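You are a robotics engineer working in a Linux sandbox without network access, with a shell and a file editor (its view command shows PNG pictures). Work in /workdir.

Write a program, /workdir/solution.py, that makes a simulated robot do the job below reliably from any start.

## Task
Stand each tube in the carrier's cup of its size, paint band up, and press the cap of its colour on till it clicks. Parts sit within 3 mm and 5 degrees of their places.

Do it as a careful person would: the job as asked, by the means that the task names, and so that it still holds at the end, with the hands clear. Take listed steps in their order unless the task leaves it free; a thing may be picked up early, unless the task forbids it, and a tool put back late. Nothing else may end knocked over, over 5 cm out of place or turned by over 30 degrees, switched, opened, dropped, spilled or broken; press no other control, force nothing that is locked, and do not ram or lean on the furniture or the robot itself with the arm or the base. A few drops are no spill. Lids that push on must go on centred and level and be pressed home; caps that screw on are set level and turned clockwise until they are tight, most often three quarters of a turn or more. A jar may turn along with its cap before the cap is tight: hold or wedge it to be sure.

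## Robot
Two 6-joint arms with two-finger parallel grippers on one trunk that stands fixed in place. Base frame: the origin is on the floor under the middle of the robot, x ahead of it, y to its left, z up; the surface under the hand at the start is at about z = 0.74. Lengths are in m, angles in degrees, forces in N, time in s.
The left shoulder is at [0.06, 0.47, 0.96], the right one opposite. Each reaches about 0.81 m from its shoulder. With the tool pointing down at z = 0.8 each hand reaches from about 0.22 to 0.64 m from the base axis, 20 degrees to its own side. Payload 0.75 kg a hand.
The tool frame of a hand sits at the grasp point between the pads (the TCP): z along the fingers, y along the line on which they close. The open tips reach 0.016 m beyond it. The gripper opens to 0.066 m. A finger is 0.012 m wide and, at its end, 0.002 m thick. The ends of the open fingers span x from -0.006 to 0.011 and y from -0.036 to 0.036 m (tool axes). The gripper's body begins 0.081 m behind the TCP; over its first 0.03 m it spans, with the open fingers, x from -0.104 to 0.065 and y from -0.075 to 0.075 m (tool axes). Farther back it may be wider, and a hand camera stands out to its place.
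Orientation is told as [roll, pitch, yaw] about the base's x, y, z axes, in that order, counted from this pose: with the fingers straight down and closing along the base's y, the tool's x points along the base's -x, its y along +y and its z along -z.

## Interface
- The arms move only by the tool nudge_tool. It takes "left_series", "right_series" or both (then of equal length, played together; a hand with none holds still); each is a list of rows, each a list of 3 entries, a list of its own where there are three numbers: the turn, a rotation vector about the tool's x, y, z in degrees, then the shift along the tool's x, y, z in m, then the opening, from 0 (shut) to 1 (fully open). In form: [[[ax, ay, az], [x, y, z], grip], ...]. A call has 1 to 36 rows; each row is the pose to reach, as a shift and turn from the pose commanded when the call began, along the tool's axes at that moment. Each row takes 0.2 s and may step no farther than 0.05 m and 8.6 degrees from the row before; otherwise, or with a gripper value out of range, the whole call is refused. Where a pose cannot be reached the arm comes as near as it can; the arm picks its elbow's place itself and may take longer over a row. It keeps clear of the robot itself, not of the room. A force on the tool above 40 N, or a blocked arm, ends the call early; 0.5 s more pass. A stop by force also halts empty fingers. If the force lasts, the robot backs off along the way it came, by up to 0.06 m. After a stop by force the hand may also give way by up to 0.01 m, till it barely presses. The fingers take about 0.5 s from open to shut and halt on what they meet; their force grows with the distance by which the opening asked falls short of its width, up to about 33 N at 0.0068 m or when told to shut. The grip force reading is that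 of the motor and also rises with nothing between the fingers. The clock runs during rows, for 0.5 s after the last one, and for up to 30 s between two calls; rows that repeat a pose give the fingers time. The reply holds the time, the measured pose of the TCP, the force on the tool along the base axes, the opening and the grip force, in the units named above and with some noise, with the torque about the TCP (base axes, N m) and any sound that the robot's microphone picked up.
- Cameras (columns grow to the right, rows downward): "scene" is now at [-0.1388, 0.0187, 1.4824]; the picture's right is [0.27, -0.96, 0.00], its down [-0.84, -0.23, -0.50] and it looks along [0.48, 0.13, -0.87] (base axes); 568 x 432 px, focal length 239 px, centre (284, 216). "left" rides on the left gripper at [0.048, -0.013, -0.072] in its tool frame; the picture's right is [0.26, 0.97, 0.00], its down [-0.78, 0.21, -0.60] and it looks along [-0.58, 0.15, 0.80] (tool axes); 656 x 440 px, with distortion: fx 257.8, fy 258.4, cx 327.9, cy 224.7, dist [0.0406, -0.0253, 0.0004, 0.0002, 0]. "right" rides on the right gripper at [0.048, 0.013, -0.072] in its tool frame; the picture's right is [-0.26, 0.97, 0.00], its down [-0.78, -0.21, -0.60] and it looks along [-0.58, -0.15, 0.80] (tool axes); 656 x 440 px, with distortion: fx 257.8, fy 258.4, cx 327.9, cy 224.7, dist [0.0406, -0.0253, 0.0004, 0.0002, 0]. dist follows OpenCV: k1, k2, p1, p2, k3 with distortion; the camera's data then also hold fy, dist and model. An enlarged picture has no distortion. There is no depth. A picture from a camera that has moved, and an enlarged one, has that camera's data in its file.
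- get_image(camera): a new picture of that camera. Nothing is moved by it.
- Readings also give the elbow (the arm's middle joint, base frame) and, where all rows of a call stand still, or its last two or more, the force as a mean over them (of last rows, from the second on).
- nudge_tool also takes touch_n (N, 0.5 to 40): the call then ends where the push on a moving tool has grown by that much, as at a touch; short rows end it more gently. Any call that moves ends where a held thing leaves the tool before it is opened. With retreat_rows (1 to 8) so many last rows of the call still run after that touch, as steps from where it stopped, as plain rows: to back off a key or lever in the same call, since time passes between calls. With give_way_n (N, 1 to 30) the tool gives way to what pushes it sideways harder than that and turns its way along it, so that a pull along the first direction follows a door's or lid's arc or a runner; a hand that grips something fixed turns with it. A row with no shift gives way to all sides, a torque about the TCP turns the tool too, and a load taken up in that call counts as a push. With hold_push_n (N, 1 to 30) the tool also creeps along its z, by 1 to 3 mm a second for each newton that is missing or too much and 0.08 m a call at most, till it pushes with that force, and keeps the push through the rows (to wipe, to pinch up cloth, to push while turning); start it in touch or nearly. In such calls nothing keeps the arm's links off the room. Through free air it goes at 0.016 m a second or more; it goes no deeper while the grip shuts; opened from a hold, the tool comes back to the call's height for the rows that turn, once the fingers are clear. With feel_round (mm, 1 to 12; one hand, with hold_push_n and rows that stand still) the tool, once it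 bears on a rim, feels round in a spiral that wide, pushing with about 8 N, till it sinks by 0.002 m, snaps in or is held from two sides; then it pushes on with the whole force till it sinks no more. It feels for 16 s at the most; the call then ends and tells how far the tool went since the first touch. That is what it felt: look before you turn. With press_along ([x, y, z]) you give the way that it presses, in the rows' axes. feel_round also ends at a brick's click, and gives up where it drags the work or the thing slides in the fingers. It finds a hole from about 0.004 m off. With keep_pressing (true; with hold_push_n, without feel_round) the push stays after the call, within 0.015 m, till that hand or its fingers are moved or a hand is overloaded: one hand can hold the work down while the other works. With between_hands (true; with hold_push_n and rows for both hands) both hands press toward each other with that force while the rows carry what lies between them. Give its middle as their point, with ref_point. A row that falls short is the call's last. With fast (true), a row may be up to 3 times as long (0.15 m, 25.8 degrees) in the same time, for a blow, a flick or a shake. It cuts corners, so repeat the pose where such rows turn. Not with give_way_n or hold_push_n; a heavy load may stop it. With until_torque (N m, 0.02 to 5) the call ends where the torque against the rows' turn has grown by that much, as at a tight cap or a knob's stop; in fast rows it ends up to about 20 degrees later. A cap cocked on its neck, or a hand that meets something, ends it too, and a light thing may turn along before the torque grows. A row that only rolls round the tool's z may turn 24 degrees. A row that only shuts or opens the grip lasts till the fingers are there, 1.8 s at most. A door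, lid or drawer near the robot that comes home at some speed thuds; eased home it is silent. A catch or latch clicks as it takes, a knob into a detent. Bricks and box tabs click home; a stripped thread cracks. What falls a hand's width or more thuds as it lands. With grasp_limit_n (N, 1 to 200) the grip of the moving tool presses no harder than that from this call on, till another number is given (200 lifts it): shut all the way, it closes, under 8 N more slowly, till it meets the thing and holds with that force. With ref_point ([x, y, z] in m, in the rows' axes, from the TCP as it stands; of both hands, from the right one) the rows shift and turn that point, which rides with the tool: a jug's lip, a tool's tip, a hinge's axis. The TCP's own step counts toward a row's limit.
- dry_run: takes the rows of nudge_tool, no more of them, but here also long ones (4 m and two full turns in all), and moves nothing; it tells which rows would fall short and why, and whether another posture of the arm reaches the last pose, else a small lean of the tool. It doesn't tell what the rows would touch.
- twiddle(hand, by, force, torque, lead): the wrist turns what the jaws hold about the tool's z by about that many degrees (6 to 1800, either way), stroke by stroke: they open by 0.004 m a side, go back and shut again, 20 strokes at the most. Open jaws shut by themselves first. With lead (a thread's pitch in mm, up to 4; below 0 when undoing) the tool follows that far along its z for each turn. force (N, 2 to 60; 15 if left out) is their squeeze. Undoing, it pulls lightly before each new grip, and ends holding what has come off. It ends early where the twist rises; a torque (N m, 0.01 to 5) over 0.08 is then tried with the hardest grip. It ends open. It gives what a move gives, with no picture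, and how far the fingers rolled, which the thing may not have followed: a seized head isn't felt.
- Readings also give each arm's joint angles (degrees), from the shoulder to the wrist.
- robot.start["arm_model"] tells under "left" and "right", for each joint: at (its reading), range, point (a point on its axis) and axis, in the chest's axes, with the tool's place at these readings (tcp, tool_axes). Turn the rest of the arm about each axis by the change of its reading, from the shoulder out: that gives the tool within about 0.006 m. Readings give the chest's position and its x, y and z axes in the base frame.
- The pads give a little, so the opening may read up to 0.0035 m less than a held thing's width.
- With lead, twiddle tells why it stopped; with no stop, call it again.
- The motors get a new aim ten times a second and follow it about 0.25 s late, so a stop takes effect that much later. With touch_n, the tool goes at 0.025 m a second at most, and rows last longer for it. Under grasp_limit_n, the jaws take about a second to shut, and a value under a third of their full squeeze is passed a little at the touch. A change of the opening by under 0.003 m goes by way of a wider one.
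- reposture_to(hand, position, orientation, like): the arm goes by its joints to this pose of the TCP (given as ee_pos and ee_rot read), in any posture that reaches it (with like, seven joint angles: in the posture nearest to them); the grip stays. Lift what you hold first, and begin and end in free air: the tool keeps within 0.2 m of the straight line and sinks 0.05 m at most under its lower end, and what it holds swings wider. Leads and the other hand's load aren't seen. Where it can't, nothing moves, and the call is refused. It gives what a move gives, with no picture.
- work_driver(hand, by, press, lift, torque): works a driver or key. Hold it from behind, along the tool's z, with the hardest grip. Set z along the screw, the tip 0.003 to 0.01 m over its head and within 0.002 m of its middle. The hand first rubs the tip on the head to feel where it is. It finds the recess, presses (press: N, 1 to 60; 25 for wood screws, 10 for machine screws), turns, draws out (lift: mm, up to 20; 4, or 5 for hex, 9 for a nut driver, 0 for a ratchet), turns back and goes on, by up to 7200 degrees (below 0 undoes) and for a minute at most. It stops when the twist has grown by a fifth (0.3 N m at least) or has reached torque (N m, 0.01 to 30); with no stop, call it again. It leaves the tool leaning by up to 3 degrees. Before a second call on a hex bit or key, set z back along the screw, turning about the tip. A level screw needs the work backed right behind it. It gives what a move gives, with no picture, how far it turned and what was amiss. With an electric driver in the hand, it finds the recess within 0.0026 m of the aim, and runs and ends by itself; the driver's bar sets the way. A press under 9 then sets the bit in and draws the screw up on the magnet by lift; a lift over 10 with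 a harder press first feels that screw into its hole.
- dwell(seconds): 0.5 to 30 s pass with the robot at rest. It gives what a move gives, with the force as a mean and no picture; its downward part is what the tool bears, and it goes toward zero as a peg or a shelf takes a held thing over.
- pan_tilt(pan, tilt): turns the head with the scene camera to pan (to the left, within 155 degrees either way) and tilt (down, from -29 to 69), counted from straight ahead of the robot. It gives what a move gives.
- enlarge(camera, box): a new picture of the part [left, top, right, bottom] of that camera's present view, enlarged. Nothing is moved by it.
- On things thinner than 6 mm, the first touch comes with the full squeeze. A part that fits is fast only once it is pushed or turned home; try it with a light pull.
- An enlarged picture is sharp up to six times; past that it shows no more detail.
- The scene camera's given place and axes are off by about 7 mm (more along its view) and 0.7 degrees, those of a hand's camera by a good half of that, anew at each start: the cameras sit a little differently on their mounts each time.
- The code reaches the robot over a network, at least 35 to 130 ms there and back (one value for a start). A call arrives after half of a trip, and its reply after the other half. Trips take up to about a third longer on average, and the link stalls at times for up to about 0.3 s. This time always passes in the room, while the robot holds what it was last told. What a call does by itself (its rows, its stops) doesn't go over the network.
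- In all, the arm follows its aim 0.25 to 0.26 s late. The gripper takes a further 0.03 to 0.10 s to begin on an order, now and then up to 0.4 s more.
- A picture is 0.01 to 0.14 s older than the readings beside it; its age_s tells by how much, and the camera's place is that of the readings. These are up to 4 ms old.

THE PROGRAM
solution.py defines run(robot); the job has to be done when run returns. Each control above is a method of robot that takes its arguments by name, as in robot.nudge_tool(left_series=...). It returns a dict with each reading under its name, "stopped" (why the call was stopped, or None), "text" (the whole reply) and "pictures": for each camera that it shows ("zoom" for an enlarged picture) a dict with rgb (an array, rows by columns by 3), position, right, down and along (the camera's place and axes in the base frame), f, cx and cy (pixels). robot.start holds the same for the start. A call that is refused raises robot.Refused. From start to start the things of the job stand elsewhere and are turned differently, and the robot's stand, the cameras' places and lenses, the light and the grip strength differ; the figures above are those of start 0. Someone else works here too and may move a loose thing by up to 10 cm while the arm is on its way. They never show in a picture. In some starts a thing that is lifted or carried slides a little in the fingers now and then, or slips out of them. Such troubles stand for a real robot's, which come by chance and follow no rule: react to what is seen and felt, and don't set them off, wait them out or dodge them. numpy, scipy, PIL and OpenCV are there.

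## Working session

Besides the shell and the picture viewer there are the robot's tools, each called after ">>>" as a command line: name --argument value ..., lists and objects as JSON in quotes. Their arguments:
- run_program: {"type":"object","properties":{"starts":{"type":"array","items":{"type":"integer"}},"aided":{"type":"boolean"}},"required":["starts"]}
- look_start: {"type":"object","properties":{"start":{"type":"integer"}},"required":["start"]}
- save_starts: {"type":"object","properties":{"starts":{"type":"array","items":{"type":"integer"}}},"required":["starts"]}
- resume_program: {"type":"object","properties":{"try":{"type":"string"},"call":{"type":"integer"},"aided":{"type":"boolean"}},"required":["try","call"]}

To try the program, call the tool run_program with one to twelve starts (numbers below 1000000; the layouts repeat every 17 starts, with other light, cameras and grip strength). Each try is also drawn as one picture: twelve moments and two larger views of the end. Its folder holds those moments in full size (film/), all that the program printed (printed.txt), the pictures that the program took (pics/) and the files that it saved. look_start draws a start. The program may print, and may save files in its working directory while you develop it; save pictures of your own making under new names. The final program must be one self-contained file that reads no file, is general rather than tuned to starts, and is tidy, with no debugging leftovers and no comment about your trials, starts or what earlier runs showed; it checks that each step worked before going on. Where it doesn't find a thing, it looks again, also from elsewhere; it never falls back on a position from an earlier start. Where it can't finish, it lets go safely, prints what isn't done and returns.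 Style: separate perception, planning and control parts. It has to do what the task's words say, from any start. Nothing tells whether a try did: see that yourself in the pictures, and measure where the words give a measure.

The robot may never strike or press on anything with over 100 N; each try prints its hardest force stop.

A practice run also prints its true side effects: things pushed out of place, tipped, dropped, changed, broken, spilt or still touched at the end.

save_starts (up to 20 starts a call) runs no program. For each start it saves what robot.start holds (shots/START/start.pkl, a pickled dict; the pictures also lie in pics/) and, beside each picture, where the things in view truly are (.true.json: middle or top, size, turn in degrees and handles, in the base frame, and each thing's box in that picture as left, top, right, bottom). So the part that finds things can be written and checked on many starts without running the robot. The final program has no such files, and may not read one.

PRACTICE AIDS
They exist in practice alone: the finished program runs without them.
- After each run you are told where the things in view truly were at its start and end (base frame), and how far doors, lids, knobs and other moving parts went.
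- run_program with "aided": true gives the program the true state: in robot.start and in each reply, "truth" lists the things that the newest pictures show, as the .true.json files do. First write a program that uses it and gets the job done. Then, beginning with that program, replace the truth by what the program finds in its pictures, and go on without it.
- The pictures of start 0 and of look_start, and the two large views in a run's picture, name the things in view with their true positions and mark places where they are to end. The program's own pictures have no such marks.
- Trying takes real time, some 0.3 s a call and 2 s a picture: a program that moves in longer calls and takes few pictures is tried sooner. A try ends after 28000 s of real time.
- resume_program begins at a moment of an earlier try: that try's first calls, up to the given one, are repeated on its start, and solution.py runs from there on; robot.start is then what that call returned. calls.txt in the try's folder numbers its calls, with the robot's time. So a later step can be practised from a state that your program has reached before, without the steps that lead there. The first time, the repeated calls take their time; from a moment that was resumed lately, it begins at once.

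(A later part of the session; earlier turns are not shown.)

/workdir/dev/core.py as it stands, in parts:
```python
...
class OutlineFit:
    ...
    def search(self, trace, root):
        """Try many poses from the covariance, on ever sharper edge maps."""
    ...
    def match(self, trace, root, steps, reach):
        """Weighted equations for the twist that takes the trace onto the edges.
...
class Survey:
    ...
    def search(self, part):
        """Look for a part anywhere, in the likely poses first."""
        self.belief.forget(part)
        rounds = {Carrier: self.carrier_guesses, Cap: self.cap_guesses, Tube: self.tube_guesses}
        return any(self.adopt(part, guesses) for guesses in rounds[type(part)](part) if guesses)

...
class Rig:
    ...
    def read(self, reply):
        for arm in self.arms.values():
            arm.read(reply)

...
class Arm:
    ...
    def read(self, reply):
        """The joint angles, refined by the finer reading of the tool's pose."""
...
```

View /workdir/v/a.png

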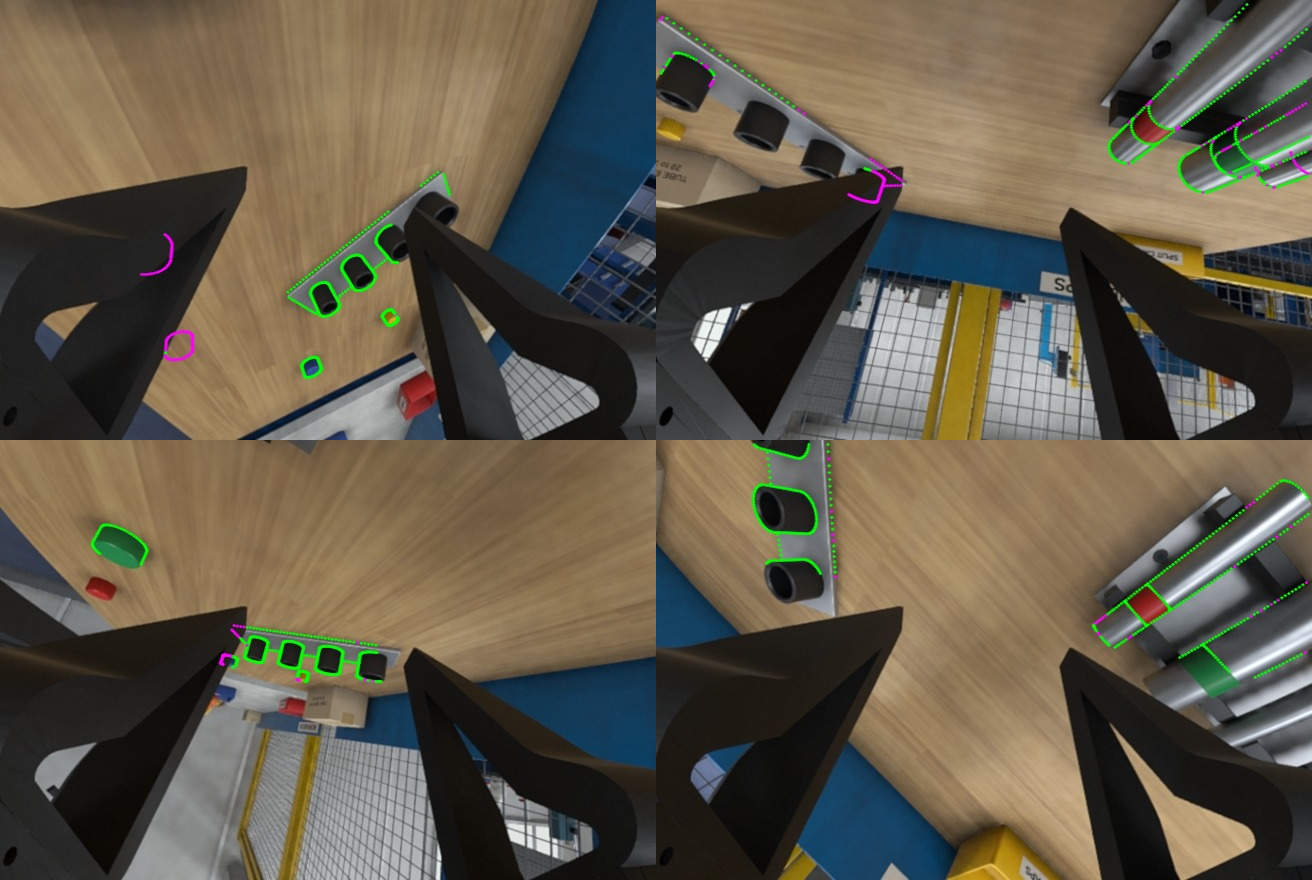

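```bash
cd /workdir; python3 - <<'E'
import glob,re,numpy as np
E=[]
for run in sorted(glob.glob('runs/02[2-9]*')):
    try: L=open(run+'/out.txt').read().splitlines()
    except: continue
    k=[i for i,l in enumerate(L) if 'note_rack' in l]
    if not k: continue
    H=L[:k[0]]
    first=[l for l in H if 'search carrier' in l][0]
    e=[float(x) for x in re.findall(r'-?\d+\.\d*',first.split('err')[1])[:2]]; E.append(e)
    wide=sum('found WIDE' in l for l in H); miss=sum('missing' in l for l in H)
    sur=max(float(re.search(r'sur (\S+)',l)[1]) for l in H if ' found' in l)
    last={}
    for l in H:
        m=re.match(r'\s+\d+ (\w+) (.*?) (found|missing|hidden).*err \[(.*?)\]',l)
        if m: last[m[2]]=np.array([float(x) for x in m[4].split()])
    P=np.array(list(last.values())); spread=np.linalg.norm(P-np.median(P,0),axis=1).max()
    print(run[5:],e,'wide',wide,'miss',miss,'sur %.1f'%sur,'spread %.0f'%spread)
print(np.std(E,0),np.mean(E,0))
E
```

```text
022_start27 [-3.2, -1.68] wide 0 miss 1 sur 3.7 spread 6
022_start29 [6.52, -5.72] wide 0 miss 1 sur 3.5 spread 5
023_start30 [3.48, -13.09] wide 0 miss 0 sur 2.9 spread 5
023_start31 [8.34, -7.98] wide 0 miss 0 sur 3.6 spread 3
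023_start32 [14.62, -9.2] wide 0 miss 1 sur 3.4 spread 3
023_start33 [-0.7, 9.46] wide 0 miss 0 sur 3.1 spread 3
023_start34 [21.14, 8.46] wide 0 miss 0 sur 4.2 spread 4
023_start35 [11.67, -5.6] wide 8 miss 1 sur 4.0 spread 17
024_start35 [-4.81, -6.39] wide 1 miss 0 sur 3.2 spread 4
024_start36 [-14.25, 3.62] wide 0 miss 0 sur 3.3 spread 11
024_start37 [-12.47, -6.84] wide 0 miss 0 sur 3.1 spread 5
025_start35 [-4.87, -6.35] wide 1 miss 0 sur 3.1 spread 4
025_start37 [-12.47, -6.85] wide 0 miss 0 sur 3.2 spread 6
025_start38 [7.33, -10.35] wide 4 miss 5 sur 3.5 spread 8
025_start40 [19.63, 8.89] wide 1 miss 0 sur 4.0 spread 4
026_start35 [-5.02, -6.42] wide 1 miss 0 sur 3.1 spread 5
026_start39 [2.83, -16.17] wide 0 miss 0 sur 3.5 spread 4
026_start40 [19.63, 8.89] wide 0 miss 1 sur 3.9 spread 4
026_start41 [-14.17, 0.11] wide 0 miss 0 sur 3.3 spread 4
027_start42 [-0.99, 13.19] wide 0 miss 0 sur 4.0 spread 6
027_start43 [-0.7, -10.67] wide 0 miss 0 sur 3.0 spread 4
027_start44 [4.01, 18.74] wide 0 miss 0 sur 3.8 spread 12
027_start45 [-14.35, 7.2] wide 2 miss 0 sur 4.1 spread 9
027_start46 [6.83, 3.6] wide 1 miss 1 sur 4.0 spread 4
027_start47 [-12.61, 7.25] wide 0 miss 0 sur 3.4 spread 4
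027_start48 [6.69, 9.74] wide 0 miss 0 sur 3.3 spread 3
027_start49 [11.82, -6.21] wide 0 miss 0 sur 2.8 spread 4
027_start53 [-18.45, 12.96] wide 0 miss 1 sur 4.0 spread 10
027_start54 [-7.01, -3.17] wide 0 miss 0 sur 2.4 spread 4
028_start45 [-10.47, 7.79] wide 2 miss 0 sur 3.0 spread 5
028_start50 [-2.77, -1.02] wide 0 miss 0 sur 2.8 spread 2
028_start51 [6.52, 4.62] wide 0 miss 1 sur 2.7 spread 3
028_start52 [6.17, -6.75] wide 4 miss 1 sur 3.5 spread 4
028_start55 [-4.28, -0.71] wide 0 miss 0 sur 3.7 spread 5
028_start56 [-12.02, 2.62] wide 0 miss 0 sur 3.4 spread 7
028_start57 [-17.84, 4.59] wide 10 miss 3 sur 4.3 spread 6
028_start58 [-1.66, -3.07] wide 0 miss 0 sur 2.5 spread 4
028_start59 [11.99, 5.59] wide 0 miss 0 sur 4.2 spread 12
028_start60 [-2.1, -1.59] wide 1 miss 0 sur 2.3 spread 3
029_start61 [5.81, 0.32] wide 0 miss 0 sur 2.4 spread 3
029_start62 [-4.64, -14.19] wide 0 miss 0 sur 3.5 spread 8
029_start63 [15.18, -0.87] wide 1 miss 2 sur 3.8 spread 5
029_start64 [3.63, -8.81] wide 0 miss 0 sur 2.4 spread 5
029_start65 [25.77, -3.64] wide 3 miss 2 sur 4.2 spread 6
029_start66 [-15.23, -10.97] wide 1 miss 0 sur 4.3 spread 4
029_start67 [-7.04, 12.25] wide 0 miss 0 sur 3.4 spread 2
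029_start68 [21.51, -5.3] wide 0 miss 2 sur 4.3 spread 4
029_start69 [-1.12, 19.6] wide 0 miss 0 sur 3.3 spread 5
029_start70 [-2.93, -13.46] wide 0 miss 0 sur 3.0 spread 11
029_start71 [-4.28, -1.79] wide 0 miss 1 sur 3.1 spread 4
029_start72 [8.67, -20.63] wide 5 miss 3 sur 4.0 spread 16
[10.99664464  8.98341282] [ 0.73215686 -0.90196078]
```

```bash
cd /workdir; ls runs/028_start57/pics | grep png | head -40 | tr '\n' ' '; head -30 runs/028_start57/calls.txt | cut -c1-150; cat runs/028_start57/pics/$(ls runs/028_start57/pics | grep json | grep -v true | sed -n 5p); ls runs/028_start57/st | head -3; du -sh runs; df -h /workdir | tail -1; for r in 028_start57 028_start52 029_start65; do echo == $r; awk '/calibrate left/{f=1} /note_rack/{f=0} f' runs/$r/out.txt | cut -c1-150 | head -42; done
```

```text
000_left.png 000_right.png 000_scene.png 013_scene.png 014_zoom.png 015_zoom.png 016_zoom.png 017_zoom.png 018_zoom.png 019_zoom.png 020_zoom.png 021_zoom.png 022_zoom.png 023_zoom.png 024_zoom.png 026_zoom.png 027_zoom.png 028_zoom.png 029_zoom.png 030_zoom.png 031_zoom.png 032_zoom.png 033_zoom.png 035_zoom.png 036_zoom.png 037_zoom.png 038_zoom.png 039_zoom.png 040_zoom.png 041_zoom.png 047_left.png 052_left.png 063_left.png 077_left.png 087_left.png 096_right.png 100_right.png 111_right.png 125_right.png 136_right.png 1 1.2 s reposture_to
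2 2.3 s reposture_to
3 3.4 s reposture_to
4 4.6 s reposture_to
5 5.7 s reposture_to
6 6.8 s reposture_to
7 8.0 s reposture_to
8 9.1 s reposture_to
9 10.2 s pan_tilt
10 11.6 s dwell
11 11.6 s get_image
12 11.7 s enlarge
13 11.8 s enlarge
14 11.9 s enlarge
15 12.3 s enlarge
16 13.1 s enlarge
17 13.5 s enlarge
18 14.4 s enlarge
19 14.7 s enlarge
20 15.7 s enlarge
21 16.0 s enlarge
22 17.1 s enlarge
23 17.5 s enlarge
24 18.5 s enlarge
25 19.7 s enlarge
26 20.3 s enlarge
27 20.7 s enlarge
28 21.3 s enlarge
29 21.7 s enlarge
30 22.6 s enlarge
{"position": [-0.1247, 0.0001, 1.4959], "right": [0.0014, -1.0, 0.0], "down": [-0.7659, -0.0011, -0.643], "along": [0.643, 0.0009, -0.7659], "f": 672.6, "cx": 1.3, "cy": 153.1, "age_s": 0.047}0000.pkl
0117.pkl
0138.pkl
6.6G	runs
/dev/vda        252G  8.0G   74G  10% /
== 028_start57
37 [53s cpu 15] calibrate left
      poor 42 left carrier seen 0.60 share 1.00 surprise 4.5
     42 left carrier found WIDE n 316 share 1.00 sur 2.8 innov [ -1.06   5.14 -22.85] err [-5.66 -9.28  0.04] tilt 0/0.1
     42 left yellow tube found n 92 share 0.79 sur 2.9 innov [-1.68 -9.66 -0.62] err [-13.76   4.84  -0.85] tilt 90/90.1
      poor 42 left red tube seen 0.86 share 0.54 surprise 3.0
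     42 left red tube found WIDE n 205 share 0.87 sur 2.4 innov [24.17 -0.44  0.38] err [ 8.37  2.9  -0.84] tilt 90/90.4
      poor 42 left blue tube seen 0.56 share 0.54 surprise 1.9
     42 left blue tube found WIDE n 149 share 0.92 sur 2.1 innov [21.37  0.11  0.65] err [ 5.42  6.26 -2.92] tilt 90/90.0
      poor 42 left green tube seen 0.88 share 0.88 surprise 5.1
     42 left green tube found WIDE n 206 share 0.93 sur 2.0 innov [19.87 -0.94 -0.93] err [ 4.    3.06 -1.29] tilt 90/90.5
     46 left carrier found n 368 share 0.99 sur 2.0 innov [ 4.31  9.06 -2.24] err [10.48  0.64  0.04] tilt 0/0.1
     46 left red tube found n 202 share 0.87 sur 1.3 innov [3.49 0.58 0.22] err [10.25  1.55 -0.52] tilt 90/90.2
     46 left green tube found n 112 share 0.86 sur 1.5 innov [2.41 2.87 0.17] err [10.46  1.81 -1.5 ] tilt 90/89.9
      poor 46 left yellow cap seen 1.00 share 0.21 surprise 0.9
     46 left yellow cap found WIDE n 58 share 0.86 sur 2.3 innov [23.49 -2.86 -0.93] err [ 6.77 -0.67 -0.37] tilt 0/0.3
     46 left red cap found n 65 share 1.00 sur 4.3 innov [18.55  0.43  0.01] err [-11.19   0.16   0.23] tilt 0/0.0
      poor 46 left blue cap seen 1.00 share 1.00 surprise 6.4
     46 left blue cap found WIDE n 73 share 1.00 sur 1.3 innov [-11.44  -2.36  -2.36] err [-17.01  -3.76  -0.47] tilt 0/0.1
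     46 left green cap found n 81 share 1.00 sur 0.9 innov [-3.78 -1.01 -0.35] err [-10.07  -0.73   0.3 ] tilt 0/0.1
     55 left carrier found n 205 share 0.99 sur 1.9 innov [-4.79 -3.15  1.  ] err [ 5.97 -1.2   0.11] tilt 0/0.0
      poor 55 left yellow tube seen 0.99 share 0.31 surprise 1.4
      poor 55 left yellow tube seen 0.88 share 0.54 surprise 2.4
     55 left yellow tube missing WIDE n 187 share 0.54 sur 2.4 innov [22.69 -2.93  0.87] err [-15.92   2.62   1.32] tilt 90/89.8
     55 left red tube found n 234 share 0.79 sur 1.3 innov [ 0.67 -0.66  0.07] err [7.36 0.16 0.07] tilt 90/90.4
      poor 55 left blue tube seen 0.78 share 0.58 surprise 2.4
      poor 55 left blue tube seen 0.78 share 0.61 surprise 1.3
     55 left blue tube missing WIDE n 201 share 0.61 sur 1.3 innov [ 8.8   3.89 -2.  ] err [ 7.98  3.65 -2.15] tilt 90/89.5
     55 left green tube found n 280 share 0.79 sur 1.4 innov [-0.49  0.28  1.31] err [8.03 0.83 0.08] tilt 90/90.0
     67 left carrier found n 381 share 0.90 sur 3.5 innov [-7.69 -9.9   8.25] err [ 3.92 -1.77  0.12] tilt 0/0.1
     67 left yellow tube found n 67 share 0.75 sur 3.3 innov [ 0.47 -1.82  0.35] err [-17.01   1.97   2.26] tilt 90/90.2
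     67 left red tube found n 204 share 0.75 sur 2.4 innov [-1.19 -0.16  0.16] err [ 5.41 -0.23 -0.03] tilt 90/90.3
     67 left blue tube found n 22 share 1.00 sur 1.1 innov [ 0.45 -2.34  1.83] err [5.9  1.29 0.05] tilt 90/89.7
     67 left green tube found n 228 share 0.87 sur 1.7 innov [-0.64 -0.    0.16] err [5.32 0.29 0.33] tilt 90/90.3
      poor 67 left blue cap seen 0.81 share 0.98 surprise 5.8
     67 left blue cap found WIDE n 59 share 1.00 sur 1.5 innov [15.13 -2.76 -1.72] err [-1.86 -6.9  -1.5 ] tilt 0/0.3
     76 left carrier found n 389 share 0.99 sur 1.1 innov [-1.3  -0.22 -1.29] err [ 4.62 -2.36  0.14] tilt 0/0.1
      poor 76 left yellow tube seen 0.46 share 0.34 surprise 1.5
     76 left yellow tube found WIDE n 81 share 0.79 sur 2.4 innov [24.05 -1.   -1.62] err [4.16 0.11 1.26] tilt 90/90.1
     76 left red tube found n 205 share 0.80 sur 0.4 innov [-0.94 -0.34 -0.39] err [ 5.31 -0.71 -0.01] tilt 90/90.3
     76 left blue tube found n 55 share 0.98 sur 0.6 innov [-0.53  0.18  1.15] err [5.74 1.05 0.96] tilt 90/89.9
     76 left green tube found n 234 share 0.86 sur 0.7 innov [ 0.16 -0.15 -0.48] err [ 5.56 -0.24  0.3 ] tilt 90/90.3
   left off [-0.47 -0.12  0.24  2.91 -3.03  3.42] sd [0.31 0.41 0.4  0.35 0.34 0.65] flex [ 0.   -0.    0.14  0.25  0.01  0.  ]
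== 028_start52
34 [34s cpu 11] calibrate left
     38 left carrier found n 174 share 0.77 sur 3.1 innov [-10.29  -9.62  27.01] err [ 4.55 -7.23  0.07] tilt 0/0.0
     38 left yellow tube found n 79 share 0.81 sur 2.6 innov [ 0.6  -0.66 -9.87] err [11.1  -2.65 -1.54] tilt 90/90.1
     38 left red tube found n 158 share 0.91 sur 3.0 innov [-1.04  1.51  0.34] err [ 7.92 -2.93 -1.6 ] tilt 90/90.1
     38 left blue tube found n 113 share 0.93 sur 0.9 innov [-0.76 -0.53  1.03] err [12.34 -0.21 -2.02] tilt 90/89.5
     38 left green tube found n 161 share 0.94 sur 1.9 innov [-1.08 -0.83  1.02] err [ 9.39 -1.99 -2.12] tilt 90/89.5
      poor 42 left carrier seen 0.92 share 0.98 surprise 5.1
     42 left carrier found WIDE n 474 share 0.98 sur 3.2 innov [-7.29 -5.63  1.03] err [-8.39 -9.77  0.05] tilt 0/0.0
      poor 42 left red tube seen 0.79 share 0.81 surprise 4.7
     42 left red tube found WIDE n 158 share 0.85 sur 1.6 innov [-13.9   -6.14   1.42] err [-4.62 -7.   -1.22] tilt 90/90.3
     42 left yellow cap found n 57 share 1.00 sur 1.5 innov [-8.45 -3.39 -0.24] err [-1.05 -4.72  0.32] tilt 0/0.0
     42 left red cap found n 66 share 1.00 sur 0.7 innov [-0.42 -0.12  0.44] err [-1.42 -3.44  0.38] tilt 0/0.0
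     42 left blue cap found n 73 share 1.00 sur 2.4 innov [ 2.22 -1.88 -1.23] err [-3.48 -3.69  0.09] tilt 0/0.0
     42 left green cap found n 82 share 1.00 sur 0.9 innov [ 0.22 -0.48 -0.65] err [-3.56 -2.54  0.14] tilt 0/0.0
     51 left carrier found n 153 share 0.97 sur 1.5 innov [0.04 2.48 3.24] err [-3.74 -3.72  0.08] tilt 0/0.1
      poor 51 left yellow tube seen 0.88 share 0.63 surprise 2.8
     51 left yellow tube found WIDE n 185 share 0.72 sur 1.3 innov [-4.56 -1.98  3.18] err [ 1.45  0.24 -2.22] tilt 90/91.0
     51 left red tube found n 234 share 0.83 sur 0.9 innov [-2.37  0.49 -1.16] err [ 0.73 -1.64 -0.7 ] tilt 90/90.2
      poor 51 left blue tube seen 0.68 share 0.69 surprise 2.5
      poor 51 left blue tube seen 0.70 share 0.54 surprise 0.4
     51 left blue tube missing WIDE n 180 share 0.54 sur 0.4 innov [ 0.58  3.79 -1.15] err [ 7.26  2.76 -3.49] tilt 90/89.5
     51 left green tube found n 245 share 0.67 sur 1.3 innov [-1.19 -0.4   1.13] err [ 4.15  0.62 -2.69] tilt 90/89.7
     62 left carrier found n 342 share 0.96 sur 2.2 innov [ 7.53  9.28 -2.95] err [-3.45 -3.14  0.09] tilt 0/0.1
     62 left red tube found n 169 share 0.89 sur 2.0 innov [ 0.01  1.34 -0.73] err [-1.24 -1.4  -1.65] tilt 90/89.9
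     62 left green tube found n 124 share 0.94 sur 3.5 innov [-1.51 -2.4   0.39] err [ 0.03  0.31 -2.46] tilt 90/89.7
     62 left yellow cap found n 20 share 1.00 sur 1.4 innov [-1.45 -0.06  0.93] err [-3.09 -2.5   0.39] tilt 0/0.1
     70 left carrier found n 194 share 0.95 sur 1.4 innov [-0.56  1.42 -0.04] err [-2.67 -0.77  0.15] tilt 0/0.1
      poor 70 left yellow tube seen 0.34 share 0.63 surprise 3.1
     70 left yellow tube found WIDE n 63 share 0.76 sur 0.7 innov [-2.76  0.27 -0.75] err [-2.34  1.05 -3.54] tilt 90/91.3
     70 left red tube found n 200 share 0.91 sur 0.8 innov [-1.19  0.93  0.42] err [-1.48  0.01 -2.53] tilt 90/89.9
     70 left blue tube found n 69 share 0.92 sur 2.0 innov [-0.03 -0.11 -2.44] err [-0.09  2.92 -3.67] tilt 90/89.6
     70 left green tube found n 194 share 0.85 sur 1.5 innov [-0.32 -0.43  0.4 ] err [-1.43  0.99 -2.53] tilt 90/89.7
   left off [ 1.56  0.49 -0.46 -4.77  2.12 -0.02] sd [0.26 0.44 0.41 0.29 0.28 0.57] flex [ 0.    0.05 -0.16 -0.05 -0.06  0.  ]
      mount [-0.29 -2.53 13.77 -0.14 -0.21 -0.16] sd [1.03 1.13 1.48 0.16 0.29 0.36]
   right off [0. 0. 0. 0. 0. 0.] sd [0.88 0.66 0.66 2.52 1.75 2.85] flex [0. 0. 0. 0. 0. 0.]
      mount [0. 0. 0. 0. 0. 0.] sd [3.83 3.83 8.76 0.44 0.44 0.44]
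70 [63s cpu 13] calibrate right
     77 right carrier found n 407 share 0.84 sur 1.2 innov [ 9.   11.38  5.74] err [-2.65  0.06  0.17] tilt 0/0.1
     77 right yellow cap found n 58 share 0.88 sur 1.2 innov [-0.25  1.29 -0.61] err [-3.24 -1.43  0.39] tilt 0/0.1
     77 right red cap found n 66 share 0.86 sur 0.4 innov [-0.17  0.03  0.25] err [-3.71 -1.28  0.09] tilt 0/0.1
     81 right carrier found n 328 share 0.88 sur 1.8 innov [-1.11 -5.19 -1.61] err [-2.61 -0.32  0.1 ] tilt 0/0.1
     81 right yellow cap found n 57 share 0.88 sur 0.8 innov [-0.34 -0.12 -0.21] err [-3.46 -1.17  0.37] tilt 0/0.1
== 029_start65
28 [63s cpu 15] calibrate left
      poor 33 left carrier seen 0.53 share 0.66 surprise 5.6
     33 left carrier found WIDE n 289 share 0.88 sur 2.9 innov [-36.08   2.61   1.36] err [8.75 5.26 0.05] tilt 0/0.0
      poor 33 left yellow tube seen 0.21 share 0.00 surprise 0.0
     33 left yellow tube hidden n 39 share 0.00 sur 0.0 innov [0. 0. 0.] err [34.6  0.4 -2.1] tilt 90/90.5
      poor 33 left red tube seen 0.68 share 0.26 surprise 1.9
      poor 33 left red tube seen 0.52 share 0.61 surprise 2.8
     33 left red tube missing WIDE n 103 share 0.61 sur 2.8 innov [-33.13   2.77   1.59] err [32.11 -0.9  -2.41] tilt 90/90.0
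      poor 33 left green tube seen 0.47 share 0.12 surprise 1.5
      poor 33 left green tube seen 0.34 share 0.20 surprise 3.9
     33 left green tube missing WIDE n 80 share 0.20 sur 3.9 innov [-36.01 -27.47  -3.04] err [33.13 -0.33 -2.3 ] tilt 90/89.5
     33 left red cap found n 66 share 0.97 sur 2.2 innov [-15.76  -2.97   0.35] err [24.57 -0.89  0.32] tilt 0/0.0
     38 left carrier found n 410 share 0.96 sur 1.7 innov [ 4.68 -4.7   5.08] err [22.88 10.67  0.04] tilt 0/0.0
      poor 38 left red tube seen 0.94 share 0.20 surprise 2.7
     38 left red tube found WIDE n 178 share 0.93 sur 2.2 innov [-19.9    5.99  -1.35] err [13.96  4.52 -2.85] tilt 90/90.1
     38 left yellow cap found n 57 share 0.96 sur 1.9 innov [ 7.9  -1.3   0.96] err [22.93 -0.59  0.26] tilt 0/0.1
     38 left red cap found n 66 share 1.00 sur 4.2 innov [-3.89  2.88  1.91] err [21.24  0.44  0.42] tilt 0/0.0
     38 left blue cap found n 74 share 1.00 sur 1.1 innov [0.58 0.6  0.83] err [21.48 -0.96  0.28] tilt 0/0.0
     38 left green cap found n 82 share 1.00 sur 1.4 innov [-0.49 -0.91 -0.47] err [22.64 -1.68  0.45] tilt 0/0.0
     47 left carrier found n 148 share 0.91 sur 2.9 innov [  4.59 -10.12   7.55] err [20.67  5.76  0.03] tilt 0/0.0
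      poor 47 left yellow tube seen 0.88 share 0.74 surprise 4.1
     47 left yellow tube found WIDE n 188 share 0.76 sur 0.8 innov [-7.85  2.14  0.77] err [18.17  6.24 -2.1 ] tilt 90/90.3
     47 left red tube found n 172 share 0.82 sur 1.8 innov [-0.36  2.24  2.  ] err [18.66  2.4  -1.98] tilt 90/90.3
     47 left blue tube found n 137 share 0.90 sur 2.7 innov [-5.81 -0.26  1.06] err [21.83  5.6  -1.56] tilt 90/89.2
     47 left green tube found n 239 share 0.78 sur 1.2 innov [-0.8  -0.51 -0.09] err [21.48  4.2  -2.04] tilt 90/89.5
     57 left carrier found n 382 share 0.95 sur 3.9 innov [ 0.72 -0.18 -0.  ] err [19.12  5.81  0.02] tilt 0/0.1
     57 left red tube found n 171 share 0.85 sur 2.7 innov [-1.01 -1.64 -3.23] err [15.65  3.79 -1.32] tilt 90/90.1
     57 left green tube found n 62 share 0.85 sur 3.5 innov [-3.39 -2.52 -0.  ] err [14.39  4.39 -1.33] tilt 90/89.8
     57 left blue cap found n 73 share 1.00 sur 1.5 innov [ 1.77 -0.34 -0.34] err [22.66  1.38  0.37] tilt 0/0.1
     57 left green cap found n 81 share 0.95 sur 0.6 innov [-0.18 -0.06 -0.17] err [22.78  2.62  0.4 ] tilt 0/0.1
     65 left carrier found n 331 share 0.96 sur 2.9 innov [-1.5   3.05 -1.49] err [17.88  5.62  0.18] tilt 0/0.1
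     65 left yellow tube found n 100 share 0.81 sur 2.6 innov [-2.13 -2.12 -0.44] err [11.35  4.86 -1.96] tilt 90/90.1
     65 left red tube found n 181 share 0.94 sur 3.4 innov [-0.17  1.04 -0.95] err [12.33  5.13 -1.68] tilt 90/90.0
     65 left green tube found n 196 share 0.88 sur 2.5 innov [-0.23  0.24 -1.13] err [10.65  5.61 -1.84] tilt 90/89.8
   left off [-1.75  0.57  0.27 -0.13 -0.01  0.52] sd [0.2  0.42 0.39 0.17 0.16 0.48] flex [ 0.   -0.03 -0.14 -0.3   0.07  0.  ]
      mount [-1.67  7.52  3.84  0.18  0.18  0.18] sd [0.6  0.8  0.81 0.12 0.27 0.35]
   right off [0. 0. 0. 0. 0. 0.] sd [0.86 0.64 0.64 2.47 1.72 2.79] flex [0. 0. 0. 0. 0. 0.]
      mount [0. 0. 0. 0. 0. 0.] sd [3.75 3.75 8.58 0.43 0.43 0.43]
65 [108s cpu 18] calibrate right
     73 right carrier found n 356 share 0.97 sur 3.1 innov [-19.54 -11.02  -3.02] err [15.66  5.7   0.06] tilt 0/0.1
     73 right blue cap found n 25 share 0.92 sur 2.0 innov [-0.38  1.22 -1.94] err [20.41  2.42  0.54] tilt 0/0.1
     73 right green cap found n 81 share 1.00 sur 0.7 innov [-0.14 -0.11 -0.15] err [20.2   3.92  0.51] tilt 0/0.0
```

```bash
cd /workdir/dev; ls; wc -l src/*.py; ls /workdir/runs | tail -30
```

```text
an7.py
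an_share.py
an_slide.py
an_steps.py
an_tau.py
an_x1.py
an_x2.py
an_x3.py
build.py
cal.pkl
core.py
core_old.py
dbg.py
dbg2.py
drop.py
e10.py
e2.py
e3.py
e4.py
e5.py
e6.py
e7.py
e8.py
e9.py
ed.py
exp_common.py
exp_fine.py
fit.sh
fit0.py
kin.py
ld.py
mk.sh
off.py
replay.py
sh.sh
src
src_v1
src_v2
src_v3
src_v4
stop_survey.py
t1.py
t10.py
t11.py
t12.py
t13.py
t14.py
t15.py
t16.py
t17.py
t18.py
t19.py
t2.py
t20.py
t21.py
t22.py
t23.py
t3.py
t30.py
t31.py
t32.py
t33.py
t34.py
t4.py
t5.py
t6.py
t7.py
t8.py
t9.py
vis0.py
x1.py
  446 src/a_base.py
  177 src/b_belief.py
  182 src/c_vision.py
  324 src/d_eyes.py
  415 src/e_plan.py
  157 src/f_control.py
  301 src/g_skills.py
  194 src/h_job.py
 2196 total
027_start44
027_start45
027_start46
027_start47
027_start48
027_start49
027_start53
027_start54
028_start45
028_start50
028_start51
028_start52
028_start55
028_start56
028_start57
028_start58
028_start59
028_start60
029_start61
029_start62
029_start63
029_start64
029_start65
029_start66
029_start67
029_start68
029_start69
029_start70
029_start71
029_start72
```

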